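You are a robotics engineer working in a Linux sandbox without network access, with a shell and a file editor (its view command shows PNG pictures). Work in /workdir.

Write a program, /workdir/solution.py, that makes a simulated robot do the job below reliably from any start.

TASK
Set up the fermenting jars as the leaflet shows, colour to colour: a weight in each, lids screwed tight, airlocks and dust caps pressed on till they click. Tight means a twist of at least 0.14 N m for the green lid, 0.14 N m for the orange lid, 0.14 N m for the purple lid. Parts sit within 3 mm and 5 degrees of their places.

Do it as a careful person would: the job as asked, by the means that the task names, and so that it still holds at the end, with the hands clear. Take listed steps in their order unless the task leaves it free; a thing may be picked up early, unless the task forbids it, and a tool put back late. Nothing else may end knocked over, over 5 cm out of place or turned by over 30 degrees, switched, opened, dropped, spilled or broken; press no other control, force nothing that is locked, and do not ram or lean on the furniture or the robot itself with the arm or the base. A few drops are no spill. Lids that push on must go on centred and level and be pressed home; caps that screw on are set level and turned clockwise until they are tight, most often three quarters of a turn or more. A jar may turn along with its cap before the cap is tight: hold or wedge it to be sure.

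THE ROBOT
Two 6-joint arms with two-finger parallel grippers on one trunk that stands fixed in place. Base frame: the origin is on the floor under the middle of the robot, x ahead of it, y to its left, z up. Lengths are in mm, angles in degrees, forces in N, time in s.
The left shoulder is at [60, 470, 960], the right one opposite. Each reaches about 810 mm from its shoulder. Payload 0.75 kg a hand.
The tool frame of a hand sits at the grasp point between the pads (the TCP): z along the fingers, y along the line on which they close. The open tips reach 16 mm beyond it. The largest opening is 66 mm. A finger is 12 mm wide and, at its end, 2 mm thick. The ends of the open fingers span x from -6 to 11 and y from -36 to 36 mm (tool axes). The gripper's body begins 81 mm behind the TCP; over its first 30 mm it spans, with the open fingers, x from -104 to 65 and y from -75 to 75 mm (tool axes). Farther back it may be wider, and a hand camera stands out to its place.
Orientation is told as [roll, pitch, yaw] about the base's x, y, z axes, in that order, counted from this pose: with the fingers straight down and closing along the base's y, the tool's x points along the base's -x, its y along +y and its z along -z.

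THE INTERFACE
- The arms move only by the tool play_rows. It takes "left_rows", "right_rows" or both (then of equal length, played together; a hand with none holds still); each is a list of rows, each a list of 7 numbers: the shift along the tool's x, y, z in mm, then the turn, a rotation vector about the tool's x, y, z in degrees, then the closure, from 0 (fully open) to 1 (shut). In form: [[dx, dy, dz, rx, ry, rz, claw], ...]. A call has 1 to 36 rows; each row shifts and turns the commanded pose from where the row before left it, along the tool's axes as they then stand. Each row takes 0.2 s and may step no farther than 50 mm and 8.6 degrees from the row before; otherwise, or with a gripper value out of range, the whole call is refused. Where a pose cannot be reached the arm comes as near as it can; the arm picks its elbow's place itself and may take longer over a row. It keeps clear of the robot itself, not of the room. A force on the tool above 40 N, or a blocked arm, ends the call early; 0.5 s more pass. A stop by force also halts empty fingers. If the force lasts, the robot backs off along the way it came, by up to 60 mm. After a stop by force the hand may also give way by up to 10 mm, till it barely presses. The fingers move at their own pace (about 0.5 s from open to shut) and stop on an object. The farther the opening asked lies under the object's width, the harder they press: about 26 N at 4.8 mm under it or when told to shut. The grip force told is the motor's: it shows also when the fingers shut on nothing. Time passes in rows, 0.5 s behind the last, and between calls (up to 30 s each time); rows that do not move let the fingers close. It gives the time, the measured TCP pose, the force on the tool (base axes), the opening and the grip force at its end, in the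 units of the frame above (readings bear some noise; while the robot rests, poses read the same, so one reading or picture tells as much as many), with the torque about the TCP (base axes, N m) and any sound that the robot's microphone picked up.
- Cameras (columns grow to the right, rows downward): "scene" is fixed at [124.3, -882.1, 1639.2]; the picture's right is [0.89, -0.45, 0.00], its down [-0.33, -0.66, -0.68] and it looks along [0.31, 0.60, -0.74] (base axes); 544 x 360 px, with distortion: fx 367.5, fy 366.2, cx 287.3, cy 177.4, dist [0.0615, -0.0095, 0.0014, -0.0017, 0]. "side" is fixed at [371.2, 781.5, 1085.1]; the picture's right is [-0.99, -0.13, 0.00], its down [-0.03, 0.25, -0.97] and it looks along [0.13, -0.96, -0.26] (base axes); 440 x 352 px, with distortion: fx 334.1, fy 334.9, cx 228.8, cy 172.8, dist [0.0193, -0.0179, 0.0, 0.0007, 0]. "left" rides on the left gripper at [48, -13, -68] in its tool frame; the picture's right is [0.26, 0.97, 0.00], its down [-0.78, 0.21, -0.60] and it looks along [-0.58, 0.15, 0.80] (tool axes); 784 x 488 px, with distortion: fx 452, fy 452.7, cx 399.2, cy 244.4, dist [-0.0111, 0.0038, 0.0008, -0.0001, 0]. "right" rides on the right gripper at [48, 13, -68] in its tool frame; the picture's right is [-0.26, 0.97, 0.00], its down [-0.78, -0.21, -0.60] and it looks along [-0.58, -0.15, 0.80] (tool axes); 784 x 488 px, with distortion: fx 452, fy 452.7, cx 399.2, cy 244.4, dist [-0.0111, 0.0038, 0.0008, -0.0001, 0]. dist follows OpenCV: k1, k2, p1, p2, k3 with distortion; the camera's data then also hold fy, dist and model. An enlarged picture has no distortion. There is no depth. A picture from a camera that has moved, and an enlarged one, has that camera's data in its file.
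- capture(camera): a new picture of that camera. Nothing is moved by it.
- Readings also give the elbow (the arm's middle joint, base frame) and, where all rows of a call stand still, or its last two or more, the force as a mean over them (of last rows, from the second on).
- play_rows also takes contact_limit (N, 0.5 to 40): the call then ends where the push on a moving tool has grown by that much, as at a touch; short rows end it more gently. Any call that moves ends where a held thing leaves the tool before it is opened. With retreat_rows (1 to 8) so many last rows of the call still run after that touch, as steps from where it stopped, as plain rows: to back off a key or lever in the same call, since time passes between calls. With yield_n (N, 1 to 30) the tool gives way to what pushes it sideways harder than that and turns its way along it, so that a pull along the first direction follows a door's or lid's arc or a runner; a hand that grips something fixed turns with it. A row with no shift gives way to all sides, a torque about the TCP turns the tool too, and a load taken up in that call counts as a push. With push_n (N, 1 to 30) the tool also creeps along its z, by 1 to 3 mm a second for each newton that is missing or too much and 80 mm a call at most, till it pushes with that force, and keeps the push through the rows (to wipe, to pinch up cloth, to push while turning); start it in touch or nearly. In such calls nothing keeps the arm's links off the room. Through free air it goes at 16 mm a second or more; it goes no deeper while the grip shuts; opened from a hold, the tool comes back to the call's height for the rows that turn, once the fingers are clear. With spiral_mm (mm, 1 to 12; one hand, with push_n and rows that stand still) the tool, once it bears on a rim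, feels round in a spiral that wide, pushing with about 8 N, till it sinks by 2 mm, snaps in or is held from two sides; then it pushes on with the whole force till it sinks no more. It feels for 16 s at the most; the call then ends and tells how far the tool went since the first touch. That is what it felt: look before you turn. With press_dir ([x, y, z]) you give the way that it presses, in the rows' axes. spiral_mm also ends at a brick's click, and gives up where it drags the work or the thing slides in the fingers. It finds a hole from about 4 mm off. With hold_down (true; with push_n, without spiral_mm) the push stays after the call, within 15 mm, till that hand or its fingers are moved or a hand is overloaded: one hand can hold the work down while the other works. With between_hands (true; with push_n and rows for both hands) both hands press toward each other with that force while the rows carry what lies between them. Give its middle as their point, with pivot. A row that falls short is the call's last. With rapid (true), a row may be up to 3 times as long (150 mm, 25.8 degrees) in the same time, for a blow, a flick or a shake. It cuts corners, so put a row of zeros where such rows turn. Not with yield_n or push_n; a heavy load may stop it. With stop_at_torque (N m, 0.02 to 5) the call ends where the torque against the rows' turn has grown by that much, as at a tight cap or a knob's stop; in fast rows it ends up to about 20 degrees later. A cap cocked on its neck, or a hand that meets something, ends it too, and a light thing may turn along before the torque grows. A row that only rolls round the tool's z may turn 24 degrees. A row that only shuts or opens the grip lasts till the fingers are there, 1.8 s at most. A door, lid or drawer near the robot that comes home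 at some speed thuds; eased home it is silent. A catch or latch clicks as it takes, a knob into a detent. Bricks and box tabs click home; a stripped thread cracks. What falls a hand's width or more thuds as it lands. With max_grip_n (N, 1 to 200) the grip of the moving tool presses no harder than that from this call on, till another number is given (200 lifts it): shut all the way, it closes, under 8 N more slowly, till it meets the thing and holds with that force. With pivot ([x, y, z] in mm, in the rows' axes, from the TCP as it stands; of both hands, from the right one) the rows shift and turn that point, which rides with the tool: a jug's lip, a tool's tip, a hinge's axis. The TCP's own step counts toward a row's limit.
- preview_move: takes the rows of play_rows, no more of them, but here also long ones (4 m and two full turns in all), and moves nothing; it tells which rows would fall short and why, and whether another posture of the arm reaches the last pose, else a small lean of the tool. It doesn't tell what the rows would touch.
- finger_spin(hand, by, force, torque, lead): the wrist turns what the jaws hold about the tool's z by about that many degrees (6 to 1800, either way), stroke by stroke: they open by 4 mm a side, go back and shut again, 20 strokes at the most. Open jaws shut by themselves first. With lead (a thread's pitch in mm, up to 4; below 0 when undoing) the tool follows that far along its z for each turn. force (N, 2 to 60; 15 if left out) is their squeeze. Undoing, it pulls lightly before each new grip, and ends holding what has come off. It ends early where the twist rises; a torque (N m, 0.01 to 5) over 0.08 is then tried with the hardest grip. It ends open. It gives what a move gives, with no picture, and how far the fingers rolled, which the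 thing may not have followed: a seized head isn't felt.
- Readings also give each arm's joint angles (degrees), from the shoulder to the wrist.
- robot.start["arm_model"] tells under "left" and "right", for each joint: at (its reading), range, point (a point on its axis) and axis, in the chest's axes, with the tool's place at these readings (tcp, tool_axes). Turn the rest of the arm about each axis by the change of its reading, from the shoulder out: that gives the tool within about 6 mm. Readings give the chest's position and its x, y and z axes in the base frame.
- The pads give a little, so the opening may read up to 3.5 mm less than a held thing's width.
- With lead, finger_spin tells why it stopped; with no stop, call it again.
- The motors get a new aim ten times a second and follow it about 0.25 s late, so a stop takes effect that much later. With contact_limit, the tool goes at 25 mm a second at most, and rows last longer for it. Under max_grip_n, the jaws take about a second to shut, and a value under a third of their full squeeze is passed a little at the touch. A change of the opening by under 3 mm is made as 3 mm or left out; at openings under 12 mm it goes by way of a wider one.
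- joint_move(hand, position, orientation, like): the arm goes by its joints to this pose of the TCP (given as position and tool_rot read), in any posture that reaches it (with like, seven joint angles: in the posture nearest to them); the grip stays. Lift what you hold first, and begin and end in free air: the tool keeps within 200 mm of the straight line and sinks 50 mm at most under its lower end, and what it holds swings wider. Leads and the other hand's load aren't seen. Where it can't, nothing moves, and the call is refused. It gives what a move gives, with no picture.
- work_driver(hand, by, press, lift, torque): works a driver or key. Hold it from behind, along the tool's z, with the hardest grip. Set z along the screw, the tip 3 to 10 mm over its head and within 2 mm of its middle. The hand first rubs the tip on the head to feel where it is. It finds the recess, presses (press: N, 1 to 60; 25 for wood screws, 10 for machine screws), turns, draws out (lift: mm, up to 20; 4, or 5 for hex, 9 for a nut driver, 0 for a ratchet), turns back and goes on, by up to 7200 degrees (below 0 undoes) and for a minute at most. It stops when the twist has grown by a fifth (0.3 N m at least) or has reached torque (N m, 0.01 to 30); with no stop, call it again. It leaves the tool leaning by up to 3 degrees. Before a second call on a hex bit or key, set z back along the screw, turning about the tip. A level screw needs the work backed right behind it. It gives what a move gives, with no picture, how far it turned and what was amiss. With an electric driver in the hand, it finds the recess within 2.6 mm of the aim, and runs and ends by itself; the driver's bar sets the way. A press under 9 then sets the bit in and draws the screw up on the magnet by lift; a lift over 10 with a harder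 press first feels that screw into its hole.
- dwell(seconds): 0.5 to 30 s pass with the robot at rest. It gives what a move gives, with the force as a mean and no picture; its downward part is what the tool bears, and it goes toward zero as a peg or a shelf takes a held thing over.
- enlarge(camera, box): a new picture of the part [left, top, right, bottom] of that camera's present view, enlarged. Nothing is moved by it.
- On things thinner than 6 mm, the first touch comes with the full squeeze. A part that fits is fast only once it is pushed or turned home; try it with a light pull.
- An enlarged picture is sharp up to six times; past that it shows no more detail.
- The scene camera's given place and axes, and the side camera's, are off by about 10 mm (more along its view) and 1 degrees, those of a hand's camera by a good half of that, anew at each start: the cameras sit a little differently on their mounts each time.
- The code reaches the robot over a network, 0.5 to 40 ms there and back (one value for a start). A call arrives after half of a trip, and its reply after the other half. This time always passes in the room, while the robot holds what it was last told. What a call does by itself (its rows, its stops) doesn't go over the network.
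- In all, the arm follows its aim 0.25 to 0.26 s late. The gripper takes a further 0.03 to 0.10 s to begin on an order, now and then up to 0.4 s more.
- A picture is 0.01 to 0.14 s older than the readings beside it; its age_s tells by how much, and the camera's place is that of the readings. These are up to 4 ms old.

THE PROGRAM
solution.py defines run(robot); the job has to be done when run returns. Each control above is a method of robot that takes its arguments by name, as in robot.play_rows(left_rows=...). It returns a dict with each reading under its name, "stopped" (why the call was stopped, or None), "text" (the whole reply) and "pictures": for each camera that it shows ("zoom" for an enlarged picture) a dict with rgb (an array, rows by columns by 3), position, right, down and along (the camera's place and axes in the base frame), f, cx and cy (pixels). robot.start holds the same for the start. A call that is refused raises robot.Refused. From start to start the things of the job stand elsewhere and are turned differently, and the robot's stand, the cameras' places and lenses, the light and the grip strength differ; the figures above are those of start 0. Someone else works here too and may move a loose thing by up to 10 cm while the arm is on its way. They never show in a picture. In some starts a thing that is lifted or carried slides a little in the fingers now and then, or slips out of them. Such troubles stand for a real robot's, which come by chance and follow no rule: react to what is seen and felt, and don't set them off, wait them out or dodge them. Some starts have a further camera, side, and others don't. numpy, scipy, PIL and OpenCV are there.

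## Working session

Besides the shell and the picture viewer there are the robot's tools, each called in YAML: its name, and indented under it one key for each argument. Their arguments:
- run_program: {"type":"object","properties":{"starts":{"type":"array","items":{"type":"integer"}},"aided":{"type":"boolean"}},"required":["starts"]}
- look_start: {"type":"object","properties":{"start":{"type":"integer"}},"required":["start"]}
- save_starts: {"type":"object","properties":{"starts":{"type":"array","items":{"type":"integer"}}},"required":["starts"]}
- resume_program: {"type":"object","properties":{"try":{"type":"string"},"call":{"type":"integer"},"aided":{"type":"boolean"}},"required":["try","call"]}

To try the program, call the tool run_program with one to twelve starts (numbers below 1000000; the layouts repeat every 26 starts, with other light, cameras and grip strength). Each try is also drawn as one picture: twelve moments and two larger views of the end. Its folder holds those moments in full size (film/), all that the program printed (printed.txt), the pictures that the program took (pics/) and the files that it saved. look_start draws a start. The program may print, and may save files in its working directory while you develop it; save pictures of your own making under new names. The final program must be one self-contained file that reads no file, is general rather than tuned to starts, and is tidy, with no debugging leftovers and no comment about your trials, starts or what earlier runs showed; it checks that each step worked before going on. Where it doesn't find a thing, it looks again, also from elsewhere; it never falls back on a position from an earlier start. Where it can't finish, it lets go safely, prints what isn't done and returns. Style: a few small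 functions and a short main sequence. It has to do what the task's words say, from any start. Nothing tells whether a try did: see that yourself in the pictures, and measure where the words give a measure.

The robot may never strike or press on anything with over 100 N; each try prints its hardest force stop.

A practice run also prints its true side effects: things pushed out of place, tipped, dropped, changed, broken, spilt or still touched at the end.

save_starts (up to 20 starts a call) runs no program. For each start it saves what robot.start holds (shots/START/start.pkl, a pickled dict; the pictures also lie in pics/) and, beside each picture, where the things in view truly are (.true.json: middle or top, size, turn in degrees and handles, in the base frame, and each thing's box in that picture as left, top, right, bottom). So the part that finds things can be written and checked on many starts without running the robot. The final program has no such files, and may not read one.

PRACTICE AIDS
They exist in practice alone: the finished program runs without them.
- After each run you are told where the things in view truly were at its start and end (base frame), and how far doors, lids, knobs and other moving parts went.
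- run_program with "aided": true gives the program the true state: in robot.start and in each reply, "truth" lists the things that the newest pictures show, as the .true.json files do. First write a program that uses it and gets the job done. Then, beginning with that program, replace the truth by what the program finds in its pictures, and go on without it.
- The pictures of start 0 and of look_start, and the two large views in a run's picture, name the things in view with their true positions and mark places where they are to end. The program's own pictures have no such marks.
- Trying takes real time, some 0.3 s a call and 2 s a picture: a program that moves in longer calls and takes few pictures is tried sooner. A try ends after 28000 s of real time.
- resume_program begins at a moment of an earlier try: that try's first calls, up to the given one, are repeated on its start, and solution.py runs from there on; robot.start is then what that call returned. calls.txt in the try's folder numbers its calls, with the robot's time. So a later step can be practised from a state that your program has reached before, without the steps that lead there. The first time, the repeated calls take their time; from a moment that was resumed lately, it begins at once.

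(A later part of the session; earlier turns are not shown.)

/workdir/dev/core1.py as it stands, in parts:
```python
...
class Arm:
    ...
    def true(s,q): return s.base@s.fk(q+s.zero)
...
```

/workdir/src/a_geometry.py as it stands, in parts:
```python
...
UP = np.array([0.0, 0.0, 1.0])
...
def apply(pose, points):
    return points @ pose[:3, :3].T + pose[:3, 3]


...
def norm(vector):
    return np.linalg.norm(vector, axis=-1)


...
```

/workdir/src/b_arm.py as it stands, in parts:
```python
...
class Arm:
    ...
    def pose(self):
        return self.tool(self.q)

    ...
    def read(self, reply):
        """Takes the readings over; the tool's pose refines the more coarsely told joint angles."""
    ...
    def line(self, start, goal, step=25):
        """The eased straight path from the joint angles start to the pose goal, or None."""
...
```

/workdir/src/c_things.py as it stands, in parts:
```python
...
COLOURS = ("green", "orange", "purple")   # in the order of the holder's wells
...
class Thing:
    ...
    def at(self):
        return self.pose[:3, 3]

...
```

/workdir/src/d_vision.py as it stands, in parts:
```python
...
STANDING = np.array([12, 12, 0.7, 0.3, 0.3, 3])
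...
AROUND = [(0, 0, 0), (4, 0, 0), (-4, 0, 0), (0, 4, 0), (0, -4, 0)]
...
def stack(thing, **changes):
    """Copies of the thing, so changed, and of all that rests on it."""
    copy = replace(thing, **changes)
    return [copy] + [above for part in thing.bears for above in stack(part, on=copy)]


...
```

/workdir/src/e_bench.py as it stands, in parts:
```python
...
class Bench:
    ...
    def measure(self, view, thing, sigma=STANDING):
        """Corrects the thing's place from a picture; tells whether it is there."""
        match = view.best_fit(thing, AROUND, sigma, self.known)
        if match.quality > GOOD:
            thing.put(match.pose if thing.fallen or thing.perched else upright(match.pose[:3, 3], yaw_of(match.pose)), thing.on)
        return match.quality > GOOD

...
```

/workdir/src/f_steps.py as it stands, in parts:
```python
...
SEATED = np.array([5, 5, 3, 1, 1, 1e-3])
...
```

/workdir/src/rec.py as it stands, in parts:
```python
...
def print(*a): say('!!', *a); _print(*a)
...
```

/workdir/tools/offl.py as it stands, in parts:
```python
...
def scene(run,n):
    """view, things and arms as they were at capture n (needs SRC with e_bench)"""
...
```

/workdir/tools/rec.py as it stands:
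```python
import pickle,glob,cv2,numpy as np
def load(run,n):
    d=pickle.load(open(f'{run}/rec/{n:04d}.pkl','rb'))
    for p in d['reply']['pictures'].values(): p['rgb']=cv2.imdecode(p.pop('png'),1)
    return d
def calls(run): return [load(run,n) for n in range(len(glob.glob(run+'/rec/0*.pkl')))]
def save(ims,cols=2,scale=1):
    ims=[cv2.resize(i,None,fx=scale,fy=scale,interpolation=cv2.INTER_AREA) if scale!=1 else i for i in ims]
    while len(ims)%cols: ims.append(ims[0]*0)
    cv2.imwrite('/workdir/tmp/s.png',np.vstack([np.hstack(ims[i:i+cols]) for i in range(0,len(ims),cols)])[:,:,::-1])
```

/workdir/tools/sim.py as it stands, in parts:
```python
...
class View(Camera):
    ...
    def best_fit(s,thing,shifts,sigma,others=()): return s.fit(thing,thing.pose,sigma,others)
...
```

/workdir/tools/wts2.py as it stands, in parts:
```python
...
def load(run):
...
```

```bash
cd /workdir; cat runs/031_start171/printed.txt | head -60; cat tools/wts2.py; awk '/== fit_one weight/,/== fit_one lid/' runs/031_start171/log.txt | cut -c1-170 | head -120
```

```text
# cache of true centres over time, per run
import sys,glob,pickle,numpy as np,os
def load(run):
    f=run+'/truth.pkl'
    if not os.path.exists(f):
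        out=[]
        for g in sorted(glob.glob(run+'/rec/0*.pkl')):
            c=pickle.load(open(g,'rb')); r=c['reply']
            out.append((int(g[-8:-4]),c['name'],[(t['name'],np.array(t['centre'],float),t['yaw'],t['tilt']) for t in r.get('truth') or []]))
        pickle.dump(out,open(f,'wb'))
    return pickle.load(open(f,'rb'))
def seqs(run):
    seq={}
    for n,name,T in load(run):
        for j in T:
            if j[0].endswith(' jar'):
                for w in T:
                    d=w[1]-j[1]
                    if w[0]=='pickle weight' and np.linalg.norm(d[:2])<10 and 35<d[2]<42 and j[1][2]>798: seq.setdefault(j[0],[]).append((n,d[:2],j[1],w[1],j[2],w[2]))
    return seq
if __name__=='__main__':
    A=[]
    for run in sorted(glob.glob(f'/workdir/runs/{sys.argv[1]}_*')):
        for k,v in seqs(run).items():
            if len(v)>150: A.append((np.linalg.norm(np.mean([x[1] for x in v[-60:]],0)),np.linalg.norm(np.mean([x[1] for x in v[12:60]],0)),run.split('/')[-1],k[:4]))
    A.sort(reverse=True); print(len(A),np.percentile([a[0] for a in A],[50,75,90,95,99]).round(2),np.percentile([a[1] for a in A],[50,75,90,95,99]).round(2))
    for a in A[:14]: print(f'{a[0]:.1f} (early {a[1]:.1f})',*a[2:])
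== fit_one weight call 222 t402 real822
  #223 408s l follow p[ 300.1  330.3 1020.2] e[ 0.1  0.3  0.2  0.1 -0.   0.3] n21 F2 Mz0.09 g66.1  
  #225 415s r follow p[367.5  18.8 885.6] e[-0.7 -0.   0.1 -0.1 -0.  -0.1] n26 F0 Mz0.05 g66.1  
 #227 SEE green jar q0.96 at[367.1  19.4 746. ] d[-1.2  0.5  0.5]  
  #228 421s r follow p[ 494.6 -276.   798.5] e[ 0.7 -0.3  0.2 -0.1  0.1  0.1] n20 F2 Mz0.0 g23.0  
 #230 SEE weight for the green jar q1.00 at[ 493.9 -275.8  740.6] d[-0.  -0.1  0.4]  
  #231 424s r follow p[ 493.9 -276.8  769.8] e[ 0.  -1.   0.2 -0.2  0.2 -0.2] n5 F3 Mz0.1 g23.0  
  #232 425s r grip p[ 494.  -276.8  769.1]  F7 Mz0.06 g13.4  
  #233 428s r follow p[ 494.7 -276.2  811.3] e[ 0.9 -0.5  1.7  0.  -0.3 -0. ] n8 F-5 Mz-0.1 g13.4  
  #234 433s r follow p[366.5  19.4 907.9] e[-0.7  0.1  4.9  0.4 -0.1  0.1] n20 F1 Mz-0.05 g13.4  
 #236 HELD weight for the green jar q0.88 d[ 0.5  0.5 -1.1  0.2 -0.3 -0. ]  | target 
  #237 436s r follow p[365.7  17.1 886.7] e[-0.8 -1.7 -2.8 -0.4  0.3  0.1] n4 F-1 Mz0.11 g13.4  
  #238 437s r follow p[366.3  18.9 889. ] e[-0.2  0.  -0.6  0.1  0.1  0. ] n1 F-2 Mz0.06 g13.4  
  #239 439s r follow p[366.6  17.5 874.3] e[ 0.  -1.3 -2.3 -0.4  0.1 -0. ] n5 F1 Mz-0.01 g13.4  
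  #240 441s r follow p[366.1  17.8 860.4] e[-0.4  0.3  2.8 -0.1  0.1 -0. ] n5 f[-0. -0. -1.] F2 Mz0.0 g13.4  
  #241 442s r follow p[366.5  17.7 862.2] e[ 0.4 -0.1  1.8 -0.1 -0.1  0.1] n1 F-2 Mz0.02 g13.4  
  #242 443s r grip p[366.3  18.2 862.5]  F-2 Mz-0.03 g23.5  
  #243 445s r follow p[366.6  19.2 893.6] e[ 0.2  0.9  2.1  0.  -0.   0.1] n4 F-4 Mz-0.1 g23.5  
 #244 SEE weight for the green jar q1.00 at[367.2  16.5 828.5] d[ 0.1 -1.8  0.5]  
  #245 446s r follow p[366.4  16.8 887.3] e[-0.8  0.3  0.7 -0.  -0.2  0.1] n1 F0 Mz0.05 g23.5  
  #246 448s r follow p[366.3  16.3 859.1] e[-0.9 -0.1  1.5  0.1 -0.1  0.1] n5 F3 Mz-0.06 g23.5  
  #247 449s r grip p[366.3  16.1 858.2]  F2 Mz0.05 g13.7  
  #248 450s r follow p[367.2  18.9 858.4] e[ 0.1 -0.5  1.4 -0.2  0.2 -0.1] n1 F0 Mz0.0 g13.7  
  #249 451s r follow p[367.5  18.2 858.4] e[ 0.3 -0.7  0.  -0.2 -0.  -0. ] n1 F-1 Mz0.03 g13.7  
  #250 453s r grip p[367.1  18.6 858.6]  F0 Mz0.03 g23.5  
  #251 454s r follow p[367.   19.3 888.4] e[-0.2  0.5  0.8  0.3 -0.2  0. ] n4 F-4 Mz-0.07 g23.5  
 #252 SEE weight for the green jar q0.81 at[367.8  18.8 829. ] d[-0.1 -0.   1. ]  
== fit_one weight call 252 t454 real891
  #253 458s r follow p[367.7 -75.5 886.2] e[ 0.2  0.2  0.7  0.1 -0.2  0.4] n14 F1 Mz0.0 g65.8  
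 #255 SEE orange jar q0.90 at[367.4 -75.1 746. ] d[-0.2  0.6  0.5]  
  #256 463s r follow p[ 487.2 -148.6  798.6] e[-0.  -1.9  0.5  0.1 -0.  -0.2] n13 F3 Mz0.12 g22.7  
 #258 SEE weight for the orange jar q1.00 at[ 487.6 -146.6  740.4] d[0.5 0.1 0.3]  
  #259 465s r follow p[ 488.  -146.9  799.4] e[ 0.3 -0.4  1.  -0.2 -0.1  0.1] n1 F1 Mz-0.02 g22.7  
  #260 467s r follow p[ 487.4 -146.8  769.5] e[-0.3 -0.2  0.1 -0.2  0.1  0. ] n5 F3 Mz0.04 g22.7  
  #261 468s r grip p[ 487.3 -146.7  768.5]  F4 Mz0.0 g13.4  
  #262 471s r follow p[ 487.5 -146.8  809.4] e[-0.1 -0.2  0.  -0.1  0.   0.1] n8 F-5 Mz-0.03 g13.4  
  #263 474s r follow p[366.1 -74.7 901. ] e[-1.2  0.4 -2.  -0.  -0.1  0.1] n13 F2 Mz-0.01 g13.4  
 #265 HELD weight for the orange jar q0.92 d[ 0.5  0.5 -0.7  0.3 -0.3  0. ]  | target 
  #266 477s r follow p[365.7 -75.6 888.5] e[-1.1  0.1 -0.3 -0.2 -0.1  0.1] n2 F1 Mz-0.14 g13.4  
  #267 479s r follow p[365.8 -75.7 874.9] e[-1.   0.  -0.9 -0.2 -0.1  0.1] n5 F2 Mz-0.09 g13.4  
  #268 481s r follow p[365.8 -75.7 856.5] e[ 0.1 -0.1 -0.3 -0.1 -0.1  0.1] n5 f[-0. -0. -1.] F7 Mz0.03 g13.4  
  #269 482s r follow p[365.5 -76.  856.7] e[-0.3 -0.3  0.2 -0.1  0.1  0. ] n1 F-1 Mz-0.02 g13.4  
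  #270 483s r grip p[366.5 -75.3 856.6]  F0 Mz-0.04 g23.5  
  #271 485s r follow p[366.8 -74.6 886.7] e[ 0.2  0.5  1.1  0.2 -0.1  0. ] n4 F-4 Mz-0.02 g23.5  
 #272 SEE weight for the orange jar q1.00 at[366.3 -75.3 828.9] d[0.2 0.2 0.9]  
== fit_one weight call 272 t485 real933
  #273 488s r follow p[ 368.6 -171.4  884.3] e[ 0.1 -1.3 -0.3  0.   0.1  0.2] n9 F2 Mz0.02 g65.5  
 #275 SEE purple jar q0.92 at[ 367.7 -171.   746.1] d[-0.9 -0.9  1.4]  
  #276 496s r follow p[460.4 -69.2 799.1] e[ 0.3 -0.7  1.  -0.2 -0.3  0.2] n24 F2 Mz-0.03 g22.4  
 #278 SEE weight for the purple jar q1.00 at[459.2 -68.3 740.6] d[-0.9  0.3  0.5]  
  #279 499s r follow p[458.5 -69.3 768.2] e[-0.7 -1.  -1.4 -0.2  0.3  0. ] n5 F3 Mz0.13 g22.4  
  #280 500s r grip p[458.4 -69.4 768.3]  F4 Mz0.12 g13.4  
  #281 503s r follow p[459.8 -68.7 809.8] e[ 0.5 -0.4  0.2 -0.1  0.   0. ] n8 F-5 Mz-0.02 g13.4  
  #282 510s r follow p[ 367.1 -171.2  902.1] e[-0.6 -0.2 -1.  -0.1  0.2  0.1] n24 F2 Mz0.12 g13.4  
 #284 HELD weight for the purple jar q1.00 d[ 0.5  0.2 -0.3  0.3 -0.4  0. ]  | target 
  #285 512s r follow p[ 367.6 -171.8  887.9] e[ 0.  -0.6 -0.1  0.1  0.1  0.1] n2 F1 Mz-0.08 g13.4  
  #286 514s r follow p[ 367.5 -171.9  875.3] e[ 0.  -0.7  0.3  0.1  0.   0. ] n5 F2 Mz0.04 g13.4  
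  #287 516s r follow p[ 367.3 -172.2  856.5] e[-0.2 -0.3  0.4  0.1 -0.  -0. ] n5 f[-0. -0. -1.] F4 Mz-0.04 g13.4  
  #288 517s r follow p[ 367.2 -172.2  856.6] e[-0.1 -0.   0.1  0.   0.1 -0. ] n1 F0 Mz-0.05 g13.4  
  #289 518s r grip p[ 367.3 -172.1  856.7]  F1 Mz0.02 g23.2  
  #290 520s r follow p[ 366.9 -172.3  886. ] e[-0.8 -0.1  0.3 -0.   0.   0.1] n4 F-4 Mz-0.05 g23.5  
 #291 SEE weight for the purple jar q1.00 at[ 366.8 -172.3  828.9] d[-0.5 -0.4  0.9]  
  #292 522s r follow p[ 367.  -172.5  858.2] e[ 0.2 -0.2  0.3  0.2  0.3  0. ] n5 F3 Mz0.1 g23.5  
  #293 523s r grip p[ 366.9 -172.5  858.1]  F4 Mz0.07 g13.4  
  #294 524s r follow p[ 367.6 -171.1  858.3] e[-0.1 -0.1  1.2  0.   0.   0.3] n1 F1 Mz-0.06 g13.4  
  #295 525s r follow p[ 367.1 -171.7  858. ] e[-0.5 -0.6 -0.3 -0.2  0.2 -0. ] n1 F-1 Mz-0.05 g13.4  
  #296 526s r grip p[ 367.9 -171.1  858.4]  F-1 Mz0.02 g23.5  
  #297 528s r follow p[ 368.4 -171.3  887.5] e[ 0.5 -0.2  0.1 -0.1 -0.   0. ] n4 F-5 Mz-0.07 g23.5  
 #298 SEE weight for the purple jar q1.00 at[ 367.2 -171.9  828.9] d[ 0.1 -0.2  0.9]  
== fit_one lid call 298 t528 real998
```

```bash
cd /workdir; for f in tools/wts3.py tools/wts4.py tools/wts5.py tools/offl.py; do echo "## $f"; cat $f; done; sed -n 1,175p src/d_vision.py
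```

```text
## tools/wts3.py
import sys; sys.path.insert(0,'tools')
from wts2 import *
for run,key in [('027_start130','carrot jar'),('025_start101','beetroot jar'),('028_start147','cabbage jar')]:
    v=seqs('/workdir/runs/'+run)[key]
    print(run,key)
    last=None
    for n,d,j,w,jy,wy in v:
        s=(tuple(j[:2]),tuple(w[:2]),jy)
        if s!=last: print(' ',n,d,j,w,jy,wy)
        last=s
## tools/wts4.py
import sys,re; sys.path.insert(0,'tools')
from wts2 import *
np.set_printoptions(precision=2,suppress=True,linewidth=200)
rows=[]
for run in sorted(glob.glob(f'/workdir/runs/{sys.argv[1]}_*')):
    log=open(run+'/log.txt').read()
    steps=[(m.group(1),int(m.group(2))) for m in re.finditer(r'== fit_one (\w+).*? call (\d+)',log)]
    lids=[n for k,n in steps if k=='lid']; air=[n for k,n in steps if k=='airlock']
    if len(lids)!=3 or not air: continue
    for k,v in seqs(run).items():
        if len(v)<150: continue
        n=np.array([x[0] for x in v]); d=np.array([x[1] for x in v]); yaw=np.unwrap(np.array([x[4] for x in v]),period=360)
        # in jar frame
        z=(d[:,0]+1j*d[:,1])*np.exp(-1j*np.radians(yaw-yaw[0]))
        w=n[0]
        a=(n>w+8)&(n<lids[0]+12)
        if a.sum()<3: continue
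        b=n>air[0]
        za,zb=z[a][-25:].mean(),z[b].mean()
        rows.append((abs(zb),abs(za),abs(zb-za),za.real,za.imag,(zb-za).real,(zb-za).imag,yaw[-1]-yaw[0],run[-12:],k))
rows.sort(reverse=True)
A=np.array([r[:8] for r in rows]); print(len(A)); print(np.percentile(A,[5,25,50,75,95,99],axis=0)); print(A.mean(0))
for r in rows[:15]: print(np.array(r[:8]),*r[8:])
for c in ('cabb','carr','beet'):
    m=[r[9].startswith(c) for r in rows]; print(c,A[m].mean(0),A[m].std(0))
## tools/wts5.py
import sys,re; sys.path.insert(0,'tools')
from wts2 import *
np.set_printoptions(precision=2,suppress=True,linewidth=200)
names=['set','lid held','lid released','grasp1','stroke1 end','grasp2','last stroke end','lid done','all lids','airlocks','caps','slid back']
R=[]
for run in sorted(glob.glob(f'/workdir/runs/{sys.argv[1]}_*')):
    log=open(run+'/log.txt').read(); blocks=re.split(r'\n== ',log); S=seqs(run)
    call=lambda b:int(re.search(r'call (\d+)',b).group(1))
    lids=[b for b in blocks if b.startswith('fit_one lid')]; air=[b for b in blocks if b.startswith('fit_one airlock')]; cap=[b for b in blocks if b.startswith('fit_one dust')]; sb=[b for b in blocks if b.startswith('slide_back')]
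    if len(lids)!=3 or not air or not cap or not sb: continue
    for b in lids:
        m=re.findall(r'HELD (\w+) lid',b)
        if not m or '!!' in b: continue
        v=S.get({'green':'cabbage','orange':'carrot','purple':'beetroot'}[m[-1]]+' jar')
        if not v: continue
        held=int(re.findall(r'#(\d+) HELD',b)[-1]); grips=[int(x) for x in re.findall(r'#(\d+) \d+s r grip',b) if int(x)>held]
        if len(grips)<5: continue
        ns=[call(lids[0]),held,grips[0]+1,grips[1],grips[2]-2,grips[3],grips[-1]-2,grips[-1]+1,call(air[0]),call(cap[0]),call(sb[0]),v[-1][0]]
        n=np.array([x[0] for x in v]); d=np.array([x[1] for x in v])
        R.append([d[max(0,np.searchsorted(n,k,'right')-1)] for k in ns])
R=np.array(R); print(len(R))
for i,k in enumerate(names): print(f'{k:16s} mean',R[:,i].mean(0),'msq',(R[:,i]**2).sum(1).mean().round(2),'step msq',((R[:,i]-R[:,max(i-1,0)])**2).sum(1).mean().round(2))
## tools/offl.py
import sys,types,time; sys.path.insert(0,'/workdir/tools')
from rec import *
import os
SRC=os.environ.get('SRC','a_geometry b_arm c_things d_vision e_bench f_steps').split()
exec(compile(''.join(open(f'/workdir/src/{n}.py').read() for n in SRC),'solution','exec'))
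np.set_printoptions(precision=2,suppress=True,linewidth=220)
KINDS={'holder':HOLDER,'jar':JAR,'weight':WEIGHT,'lid':LID,'airlock':AIRLOCK,'cap':CAP}
def true_thing(t):
    n=t['name'].split(); col={'cabbage':'green','carrot':'orange','beetroot':'purple','pickle':'white','jar':'wood'}.get(n[0],n[0])
    return Thing(KINDS[n[-1]],col,None,upright([*t['centre'][:2],t['foot_top_z'][0]],t['yaw']))
def replay(run,upto=None):
    n=len(glob.glob(run+'/rec/0*.pkl')); rb=types.SimpleNamespace(start=load(run,0)['reply']); arms=[Arm(rb,'left'),Arm(rb,'right')]; views=[]
    for i in range(1,min(n,upto or n)):
        c=load(run,i); r=c['reply']
        if c['name']=='capture':
            rb.capture=lambda camera:r; v=View(arms[c['args']['camera']=='right']); v.truth=[true_thing(t) for t in r.get('truth',[])]; v.n=i; views.append(v)
        elif 'left_position' in r:
            for a in arms: a.read(r)
    return arms,views
def draw(im,view,thing,pose,others=(),col=(255,0,0)):
    E,_=view.visible(thing,pose,others)
    if len(E):
        for p in view.project(pose,E)[0]: cv2.circle(im,tuple(np.int32(p*16)),18,col,-1,cv2.LINE_AA,4)
def scene(run,n):
    """view, things and arms as they were at capture n (needs SRC with e_bench)"""
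    rb=types.SimpleNamespace(start=load(run,0)['reply']); b=Bench(rb); c=load(run,n); d=c['state']
    al=[b.holder]+b.parts+b.arms; ob=lambda i:None if i is None else al[i]
    for t,(l,on,done) in zip(al,d['things']): t.local,t.on,t.done=l,ob(on),done
    for t in al[:16]:
        if t.seated: t.on.bears.append(t)
    for a,v in zip(b.arms,d['arms']): vars(a).update(v); a.held=ob(v['held'])
    b.fixtures=[Block(*f) for f in d['fix']]; b.holder_place=d['place']
    arm=b.arms[c['args']['camera']=='right']; v=View(arm,c['reply']['pictures'][arm.side]['rgb']); v.raw=c['reply']['pictures'][arm.side]['rgb']; v.truth=c['reply'].get('truth'); v.G=d['G']
    return b,arm,v
def show_fit(v,thing,m,zoom=2,size=(392,244)):
    im=cv2.resize(v.raw,None,fx=zoom,fy=zoom,interpolation=cv2.INTER_CUBIC)
    if m.points is None: return cv2.resize(v.raw,size)
    P=v.pixels(inv(v.pose)@m.pose,m.points); bad=np.abs(v.misfit(inv(v.pose)@m.pose,m))>1.3
    for p,e,w,b in zip(P,m.pixels,m.weights,bad):
        cv2.circle(im,tuple(np.int32((p+.5)*zoom*16-8)),22,(255,0,0) if b else (0,0,255) if w<=.1 else (0,200,0),-1,cv2.LINE_AA,4)
    lo,hi=P.min(0),P.max(0); c=(lo+hi)/2*zoom; r=max((hi-lo)[0]/size[0],(hi-lo)[1]/size[1])*zoom*1.3
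    im=cv2.warpAffine(im,np.array([[1/r,0,size[0]/2-c[0]/r],[0,1/r,size[1]/2-c[1]/r]]),size,flags=cv2.INTER_AREA)
    cv2.putText(im,f'{thing.colour} {thing.kind.name} q{m.quality:.2f}',(5,14),0,0.45,(255,255,0),1); return im
def bench_at(run,n):
    """the bench as it was at the start of the step at call n"""
    run=run if run.startswith('/') else '/workdir/runs/'+run
    rb=types.SimpleNamespace(start=load(run,0)['reply']); b=Bench(rb); d=pickle.load(open(f'{run}/rec/state{n:04d}.pkl','rb'))
    al=[b.holder]+b.parts+b.arms; ob=lambda i:None if i is None else al[i]
    for t,(l,on,done) in zip(al,d['things']): t.local,t.on,t.done=l,ob(on),done
    for t in al[:16]:
        if t.seated: t.on.bears.append(t)
    for a,v in zip(b.arms,d['arms']): vars(a).update(v); a.held=ob(v['held'])
    b.fixtures=[Block(*f) for f in d['fix']]; b.holder_place=d['place']; b.busy=ob(d['busy']); return b

# ---------------------------------------------------------------- seeing

WORK_AREA = np.array([(250, -640), (900, 420)])
GOOD = 0.7   # share of an outline that has to be found
ROUGHLY_THERE = np.array([30, 30, 25, 5, 5, 1e-3])
STANDING = np.array([12, 12, 0.7, 0.3, 0.3, 3])
ASKEW = np.array([12, 12, 10, 8, 4, 3])
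AROUND = [(0, 0, 0), (4, 0, 0), (-4, 0, 0), (0, 4, 0), (0, -4, 0)]


@dataclass
class Match:
    """An outline fitted to a picture: the pose, and the edge pixels found for its points."""
    pose: np.ndarray
    quality: float
    points: np.ndarray = None
    pixels: np.ndarray = None
    normals: np.ndarray = None
    weights: np.ndarray = None


class Camera:
    """What a hand's camera would see at some joint angles."""

    def __init__(self, arm, q, gap):
        self.arm, self.q, self.gap, self.lens = arm, q, gap, arm.optics
        self.free = np.ones(self.lens["rgb"].shape[:2], np.uint8)
        for side, n in product((-1, 1), range(len(FINGER) - 1)):
            corners = (FINGER[n:n + 2].reshape(-1, 3) + (0, gap / 2, 0)) * (1, side, 1)
            hull = cv2.convexHull(np.int32(self.pixels(inv(arm.lens()), corners).clip(-3000, 3000)))
            cv2.fillPoly(self.free, [hull], 0)
            cv2.polylines(self.free, [hull], True, 0, 11)
        self.pose = arm.tool(q) @ arm.lens()

    def pixels(self, pose, points):
        """Where points appear that are given in a frame with this pose in the camera's."""
        lens, points = self.lens, apply(pose, points)
        x, y = (points[..., n] / np.maximum(points[..., 2], 1) for n in (0, 1))
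        k1, k2, p1, p2 = lens["dist"][:4]
        r2 = np.minimum(x * x + y * y, 3)
        radial = 1 + k1 * r2 + k2 * r2 * r2
        x, y = x * radial + 2 * p1 * x * y + p2 * (r2 + 2 * x * x), y * radial + p1 * (r2 + 2 * y * y) + 2 * p2 * x * y
        return np.stack([x * lens["f"] + lens["cx"], y * lens["fy"] + lens["cy"]], -1)

    def shows(self, pixels):
        return (sample(self.free, pixels) > 0) & (pixels > 3).all(-1) & (pixels < np.array(self.free.shape[::-1]) - 4).all(-1)

    def project(self, pose, outline):
        """The pixels of an outline's points and its outward normals in the picture."""
        pose, points = inv(self.pose) @ pose, outline[:, :3]
        pixels = self.pixels(pose, points)
        along, out = (self.pixels(pose, points + 1e-3 * outline[:, n:n + 3]) - pixels for n in (3, 6))
        normals = along[:, ::-1] * (-1, 1) / (norm(along)[:, None] + 1e-12)
        return pixels, normals * np.sign((normals * out).sum(1))[:, None]

    def visible(self, thing, pose, others):
        """The part of the thing's outline that nothing hides, and what share of the sure edges that is."""
        eye = self.pose[:3, 3]
        outline = thing.kind.outline(apply(inv(pose), eye), thing)
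        points = apply(pose, outline[:, :3])
        seen = self.shows(self.pixels(inv(self.pose), points))
        for other in others:
            if other not in (thing, thing.on) and other.kind is not HOLDER and not (thing.kind is HOLDER and other.seated):
                foot = other.at if other.on is not self.arm else apply(self.arm.tool(self.q), other.local[:3, 3])
                seen &= ~hidden(points, eye, foot[:2], other.kind.radius + 1.5, foot[2], foot[2] + other.kind.height + 1)
        sure = outline[:, 12] != FAINT
        return outline[seen], (seen & sure).sum() / max(sure.sum(), 1)


def sample(image, pixels):
    column, row = np.moveaxis(np.rint(pixels).astype(int), -1, 0)
    return image.reshape(-1, *image.shape[2:]).take(np.ravel_multi_index((row, column), image.shape[:2], mode="clip"), 0)


def paint_masks(rgb):
    """For each of the parts' colours, the pixels that may have it."""
    hue, saturation, value = np.moveaxis(cv2.cvtColor(rgb, cv2.COLOR_RGB2HSV), -1, 0)
    masks = {colour: (hue > low) & (hue < high) & (saturation > 0.2) & (value > 25) for colour, (low, high) in HUES.items()}
    around = cv2.resize(cv2.medianBlur(np.uint8(value[::4, ::4]), 41), value.shape[::-1])
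    masks["white"] = (saturation < 0.25) & (value > np.minimum(1.12 * around, 240))
    return masks


class View(Camera):
    """A picture from a hand's camera."""

    def __init__(self, arm, rgb=None):
        super().__init__(arm, arm.q, arm.gap)
        if rgb is None:
            rgb = arm.robot.capture(camera=arm.side)["pictures"][arm.side]["rgb"]
        self.rgb = cv2.GaussianBlur(np.float32(rgb), (0, 0), 0.8)
        self.paint = paint_masks(self.rgb)
        self.slopes = np.stack(np.gradient(cv2.GaussianBlur(self.rgb, (0, 0), 3)[::2, ::2], axis=(1, 0)), -1) / 2

    def find_edges(self, pose, outline, reach):
        """For each point, the strongest fitting edge within reach pixels across the outline."""
        pixels, normals = self.project(pose, outline)
        offsets = np.arange(-reach - 1.5, reach + 1.6, 0.5)
        probes = np.float32(pixels[:, None] + offsets[:, None] * normals[:, None])
        colours = cv2.remap(self.rgb, probes, None, cv2.INTER_LINEAR, borderMode=cv2.BORDER_REPLICATE)
        signal = (colours * outline[:, None, 9:12]).sum(2)
        drop, offsets = (signal[:, :-4] - signal[:, 4:]) / 2, offsets[2:-2]
        best = (drop * (1 - 0.4 * np.abs(offsets) / reach))[:, 1:-1].argmax(1) + 1
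        before, peak, after = (drop[np.arange(len(best)), best + n] for n in (-1, 0, 1))
        offset = offsets[best] + 0.5 * np.clip((before - after) / (2 * (before - 2 * peak + after) - 1e-9), -1, 1)
        return pixels + offset[:, None] * normals, normals, np.clip(peak / 2 - 0.7, 0, 1)

    def misfit(self, pose_in_camera, match):
        return ((self.pixels(pose_in_camera, match.points) - match.pixels) * match.normals).sum(1)

    def fit(self, thing, guess, sigma, others=(), reaches=(9, 5, 3, 2)):
        """Fits the thing's outline, moving it from the guess by about sigma along and about its own axes."""
        pivot, to_camera, step = frame(UP * thing.kind.grip_z), inv(self.pose), np.zeros(6)
        moved = lambda step: guess @ nudged(pivot, step) @ inv(pivot)
        sigma = sigma[[2, 1, 0, 5, 4, 3]] if thing.fallen else sigma
        zoom = max(1.0, 200 / norm(apply(to_camera @ guess, UP * thing.kind.paint_z)))
        for reach in np.round(zoom * np.array(reaches)):
            outline, _ = self.visible(thing, moved(step), others)
            if (outline[:, 12] != FAINT).sum() < 8:
                return Match(guess, 0.0)
            match = Match(None, 0.0, outline[:, :3], *self.find_edges(moved(step), outline, reach))
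            step = solve(lambda x: self.misfit(to_camera @ moved(x), match), match.weights / 4 / zoom ** 2, step, sigma, reach / 3)
        match.pose, role = moved(step), outline[:, 12]
        found = (np.abs(self.misfit(to_camera @ match.pose, match)) < 1.1 * zoom) & (match.weights > 0.1)
        if thing.colour in self.paint:
            found &= (role != PAINTED) | sample(self.paint[thing.colour], match.pixels - 3 * zoom * match.normals)
        match.quality = found[role != FAINT].mean()
        return match

    def best_fit(self, thing, shifts, sigma, others=()):
        """The first sure fit from the thing's supposed place moved by each of the shifts, or else the best one."""
        matches = []
        for shift in shifts:
            matches.append(self.fit(thing, shifted(thing.pose, shift), sigma, others))
            if matches[-1].quality > 0.9:
                break
        return max(matches, key=lambda match: match.quality + 0.1 * (match is matches[0]))

    def seeds(self, thing):
        """Places on the table from which the thing would show its colour somewhere in the picture."""
        rows, columns = np.nonzero(cv2.erode(np.uint8(self.paint[thing.colour]) * self.free, np.ones((3, 3))))
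        rays = np.column_stack([(columns - self.lens["cx"]) / self.lens["f"], (rows - self.lens["cy"]) / self.lens["fy"],
                                np.ones(len(rows))]) @ self.pose[:3, :3].T
        ranges = (thing.kind.rest_z + thing.kind.paint_z - self.pose[2, 3]) / np.minimum(rays[:, 2], -1e-3)
        spots = self.pose[:2, 3] + ranges[:, None] * rays[:, :2]
        spots = spots[(ranges * norm(rays) < 480) & (spots > WORK_AREA[0]).all(1) & (spots < WORK_AREA[1]).all(1)]
        cells, counts = np.unique(spots // 40 @ (1, 1j), return_counts=True)
        return [(cell.real * 40 + 20, cell.imag * 40 + 20, thing.kind.rest_z) for cell in cells[counts > 30]]

    def best_near(self, thing, seed):
        """The score and pose at which the thing's outline best lies on the picture's edges, around a seed."""
        outline = thing.kind.outline(apply(inv(seed), self.pose[:3, 3]), thing)
        outline = outline[outline[:, 12] != FAINT][::2]
        shifts = np.mgrid[-32:33:4, -32:33:4, :1].reshape(3, -1).T
        pixels = self.pixels(inv(self.pose), apply(seed, outline[:, :3]) + shifts[:, None])
        mixes = outline[:, 9:12, None] * self.project(seed, outline)[1][:, None]
        scores = np.clip(-np.einsum("spcd,pcd->sp", sample(self.slopes, pixels / 2), mixes) / 3, -0.5, 1) * self.shows(pixels)
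        scores = scores.sum(1) / max(len(outline), 1) * (1.5 if thing.kind is HOLDER else 1)
        return scores.max(), shifted(seed, shifts[scores.argmax()])

    def detect(self, thing, sigma, others=()):
        """The poses, apart from the other things, at which a thing like this is in the picture, the surest first."""
        blocks = [footprint(other) for other in others if other.on is None and not thing.perched]
        apart = lambda point, by: all(block.distance(np.array(point)) > by for block in blocks)
        seeds = [seed for seed in self.seeds(thing) if apart(seed, -10)]
        guesses = [upright(seed) for seed in seeds]
        if thing.perched:
            guesses, sigma = perches(thing), ASKEW
        elif thing.kind is HOLDER:
            seeds = seeds[::3] + ([] if thing.local is None else [thing.at])
            guesses = [upright(seed, yaw) for seed, yaw in product(seeds, range(-135, -44, 3))]
        elif thing.fallen:
            guesses = [lying(seed, heading) for seed, heading in product(seeds, range(0, 360, 10))]
        tried, matches = [], []
```

```bash
cd /workdir; cat > tools/wts8.py <<'EOF'
# weight offset in its jar: jar from the earlier picture against jar from the same picture
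import sys,re; sys.path.insert(0,'tools')
from offl import *
rows=[]
for run in sorted(glob.glob(f'/workdir/runs/{sys.argv[1]}_*')):
    log=open(run+'/log.txt').read()
    for m in re.finditer(r'#(\d+) SEE weight for the (\w+) jar q\S+ at\[([^]]*)\]',log):
        n=int(m.group(1)); at=np.array(m.group(3).split(),float)
        if at[2]<800: continue
        try: b,arm,v=scene(run,n)
        except Exception as e: continue
        w=b.parts[3+COLOURS.index(m.group(2))]; jar=w.target
        if not w.seated: continue
        if not b.measure(v,w,SEATED): continue
        a=(w.at-jar.at)[:2]; wat=w.at
        mj=v.best_fit(jar,AROUND,SEATED,b.known); mj2=v.best_fit(jar,AROUND,STANDING,b.known)
        T=v.truth or []
        tj=[t for t in T if t['name'].endswith(' jar') and norm(np.array(t['centre'][:2])-jar.at[:2])<20]; tw=[t for t in T if t['name']=='pickle weight' and norm(np.array(t['centre'][:2])-jar.at[:2])<20]
        if not tj or not tw: continue
        t=np.array(tw[0]['centre'][:2],float)-tj[0]['centre'][:2]
        rim=lambda mm:apply(mm.pose,UP*100)[:2]
        rows.append(np.r_[t,a-t,wat[:2]-mj.pose[:2,3]-t,wat[:2]-rim(mj)-t,wat[:2]-mj2.pose[:2,3]-t,mj.quality,mj2.quality])
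A=np.array(rows); print(len(A)); print('mean',A.mean(0)); print('sd  ',A.std(0)); print('q',np.percentile(A[:,-2:],[1,5,50],axis=0))
pickle.dump(A,open('tmp/wts8.pkl','wb'))
EOF
timeout 550 python3 tools/wts8.py '02[5678]'
```

```text
182
mean [-0.34 -0.54  0.04 -0.18  0.22  0.2   0.08  0.02  0.06  0.02  0.92  0.92]
sd   [1.05 1.11 0.5  0.62 0.48 0.53 0.4  0.45 0.4  0.45 0.06 0.06]
q [[0.72 0.75]
 [0.8  0.78]
 [0.93 0.93]]
```

```bash
cd /workdir; timeout 500 python3 tools/wts5.py '02[5678]'; timeout 100 python3 tools/wts4.py '02[5678]'
```

```text
120
set              mean [-0.1  -0.19] msq 1.49 step msq 0.0
lid held         mean [-0.15 -0.17] msq 1.44 step msq 0.23
lid released     mean [-0.22 -0.17] msq 1.62 step msq 0.74
grasp1           mean [-0.23 -0.1 ] msq 1.53 step msq 0.3
stroke1 end      mean [-0.22 -0.12] msq 1.68 step msq 0.56
grasp2           mean [-0.28 -0.05] msq 1.57 step msq 0.72
last stroke end  mean [-0.12  0.12] msq 1.68 step msq 1.73
lid done         mean [-0.14  0.11] msq 1.45 step msq 0.42
all lids         mean [-0.17  0.13] msq 1.54 step msq 0.29
airlocks         mean [-0.19  0.08] msq 1.54 step msq 0.53
caps             mean [-0.14  0.12] msq 1.77 step msq 0.42
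slid back        mean [-0.28  0.09] msq 1.82 step msq 0.88
129
[[   0.13    0.      0.21   -1.     -1.     -1.19   -0.96 -163.  ]
 [   0.61    1.      0.42   -1.     -1.     -0.43   -0.3   -63.  ]
 [   1.01    1.      0.77    0.      0.     -0.02    0.09  -46.  ]
 [   1.31    1.41    1.04    0.      0.      0.31    0.56  -32.  ]
 [   2.02    2.      1.7     1.      1.      0.77    1.14  -21.4 ]
 [   2.46    2.24    2.43    1.8     2.      1.4     1.72  -10.  ]]
[  1.02   1.1    0.81  -0.12  -0.21  -0.09   0.11 -59.26]
[  2.91   1.     2.03   0.    -1.    -1.18  -1.66 -46.  ] 027_start130 carrot jar
[  2.51   1.41   1.42  -1.    -1.    -1.4    0.27 -25.  ] 028_start147 cabbage jar
[  2.33   2.24   0.2    0.93   2.03  -0.13   0.15 -56.  ] /025_start78 beetroot jar
[  2.24   2.24   3.16  -2.    -1.     3.    -1.   -90.  ] 027_start130 cabbage jar
[  2.13   1.41   0.93  -1.    -1.    -0.93   0.1  -29.  ] 025_start101 beetroot jar
[  2.07   1.     1.69   0.    -1.    -1.67  -0.21 -61.  ] 027_start132 cabbage jar
[  2.03   2.     0.56  -2.     0.     0.05  -0.56 -49.  ] 027_start149 carrot jar
[  2.01   2.     0.42   2.     0.    -0.03   0.41 -35.  ] 027_start132 beetroot jar
[  1.99   1.37   0.77   0.94   1.     0.77   0.02 -30.  ] 027_start130 beetroot jar
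[  1.93   1.41   2.51   1.02  -0.98  -2.49  -0.26 -27.  ] 025_start101 cabbage jar
[   1.89    1.      0.95    0.     -1.     -0.43   -0.84 -165.  ] 026_start109 cabbage jar
[  1.89   1.41   0.86  -1.    -1.    -0.78   0.37 -48.  ] 026_start106 cabbage jar
[  1.76   1.     0.92   0.     1.    -0.69   0.62 -35.  ] 026_start113 beetroot jar
[ 1.76  1.41  0.72 -1.   -1.    0.34 -0.63 -3.  ] 028_start146 carrot jar
[  1.71   2.24   0.54   2.     1.    -0.51  -0.17 -51.  ] 028_start148 beetroot jar
cabb [  1.02   1.12   0.99  -0.22  -0.41  -0.01   0.15 -66.3 ] [ 0.58  0.48  0.66  0.73  0.87  0.93  0.72 38.7 ]
carr [  1.03   1.04   0.79  -0.38  -0.4   -0.1    0.12 -57.4 ] [ 0.55  0.6   0.44  0.78  0.73  0.55  0.7  66.5 ]
beet [  1.03   1.13   0.65   0.23   0.17  -0.15   0.06 -54.09] [ 0.57  0.58  0.37  0.86  0.89  0.51  0.51 43.85]
```

```bash
cd /workdir; ls shots | tr '\n' ' '; ls shots/0 shots/0/pics 2>/dev/null; python3 - <<'EOF'
import json,glob,collections,numpy as np
D=collections.defaultdict(list)
for f in glob.glob('/workdir/shots/*/pics/*.true.json'):
    j=json.load(open(f)); T=j if isinstance(j,list) else j.get('things') or j.get('truth') or list(j.values())[0]
    for t in T: D[t['name']].append(t.get('centre') or t.get('top'))
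for k,v in sorted(D.items()):
    v=np.array(v,float); print(f'{k:22s}',len(v),v.min(0),v.max(0))
EOF
```

```text
0 1 10 11 12 13 14 15 16 17 18 19 2 20 21 22 23 24 25 3 4 5 6 7 8 9 shots/0:
pics
start.pkl

shots/0/pics:
000_left.json
000_left.png
000_left.true.json
000_right.json
000_right.png
000_right.true.json
000_scene.json
000_scene.png
000_scene.true.json
000_side.json
000_side.png
000_side.true.json
beetroot jar           104 [533.  62. 795.] [669. 217. 795.]
cabbage jar            104 [537. 162. 795.] [691. 334. 795.]
carrot jar             104 [566.  92. 795.] [690. 217. 795.]
green airlock          104 [ 671. -461.  782.] [ 789. -272.  782.]
green dust cap         104 [340.  74. 749.] [519. 331. 749.]
green lid              104 [ 342. -513.  754.] [ 575. -338.  754.]
jar holder             104 [ 561. -170.  755.] [634. -42. 755.]
orange airlock         104 [ 650. -521.  782.] [ 792. -334.  782.]
orange dust cap        104 [348. -66. 749.] [489. 163. 749.]
orange lid             104 [ 549. -415.  754.] [ 644. -255.  754.]
pickle weight          312 [ 400. -283.  753.] [540.  52. 753.]
purple airlock         104 [ 659. -409.  782.] [ 802. -209.  782.]
purple dust cap        104 [340.  -1. 749.] [512. 265. 749.]
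purple lid             104 [ 339. -404.  754.] [ 532. -191.  754.]
```

View /workdir/start0/pics/000_scene.png

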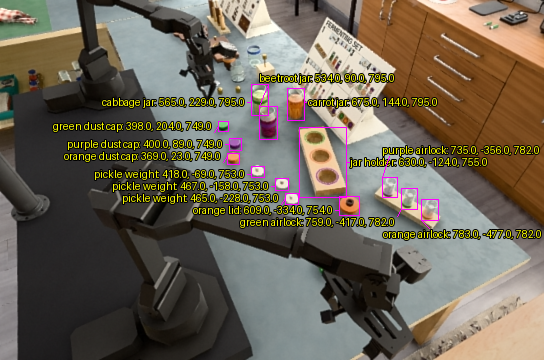

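```bash
cd /workdir; cat > tmp/top.py <<'EOF'
import pickle,numpy as np,cv2
ims=[]
for s in (0,3,7,12,18,22):
    st=pickle.load(open(f'/workdir/shots/{s}/start.pkl','rb')); p=st['pictures']['scene']
    X,Y=np.meshgrid(np.arange(950,200,-2.),np.arange(950,150,-2.),indexing='ij')
    P=np.stack([X,Y,0*X+740],-1)-np.array(p['position']); R=np.array([p['right'],p['down'],p['along']]); c=P@R.T
    x,y=c[...,0]/c[...,2],c[...,1]/c[...,2]; r2=x*x+y*y; k=1+p['dist'][0]*r2+p['dist'][1]*r2*r2
    im=cv2.remap(np.array(p['rgb']),np.float32(x*k*p['f']+p['cx']),np.float32(y*k*p['fy']+p['cy']),cv2.INTER_CUBIC)
    for yy in (420,500): cv2.line(im,(int((950-yy)/2),0),(int((950-yy)/2),400),(255,0,0),1)
    ims.append(im)
cv2.imwrite('/workdir/tmp/top.png',np.vstack([np.hstack(ims[:3]),np.hstack(ims[3:])])[...,::-1])
EOF
python3 tmp/top.py
```

```text
(no output)
```

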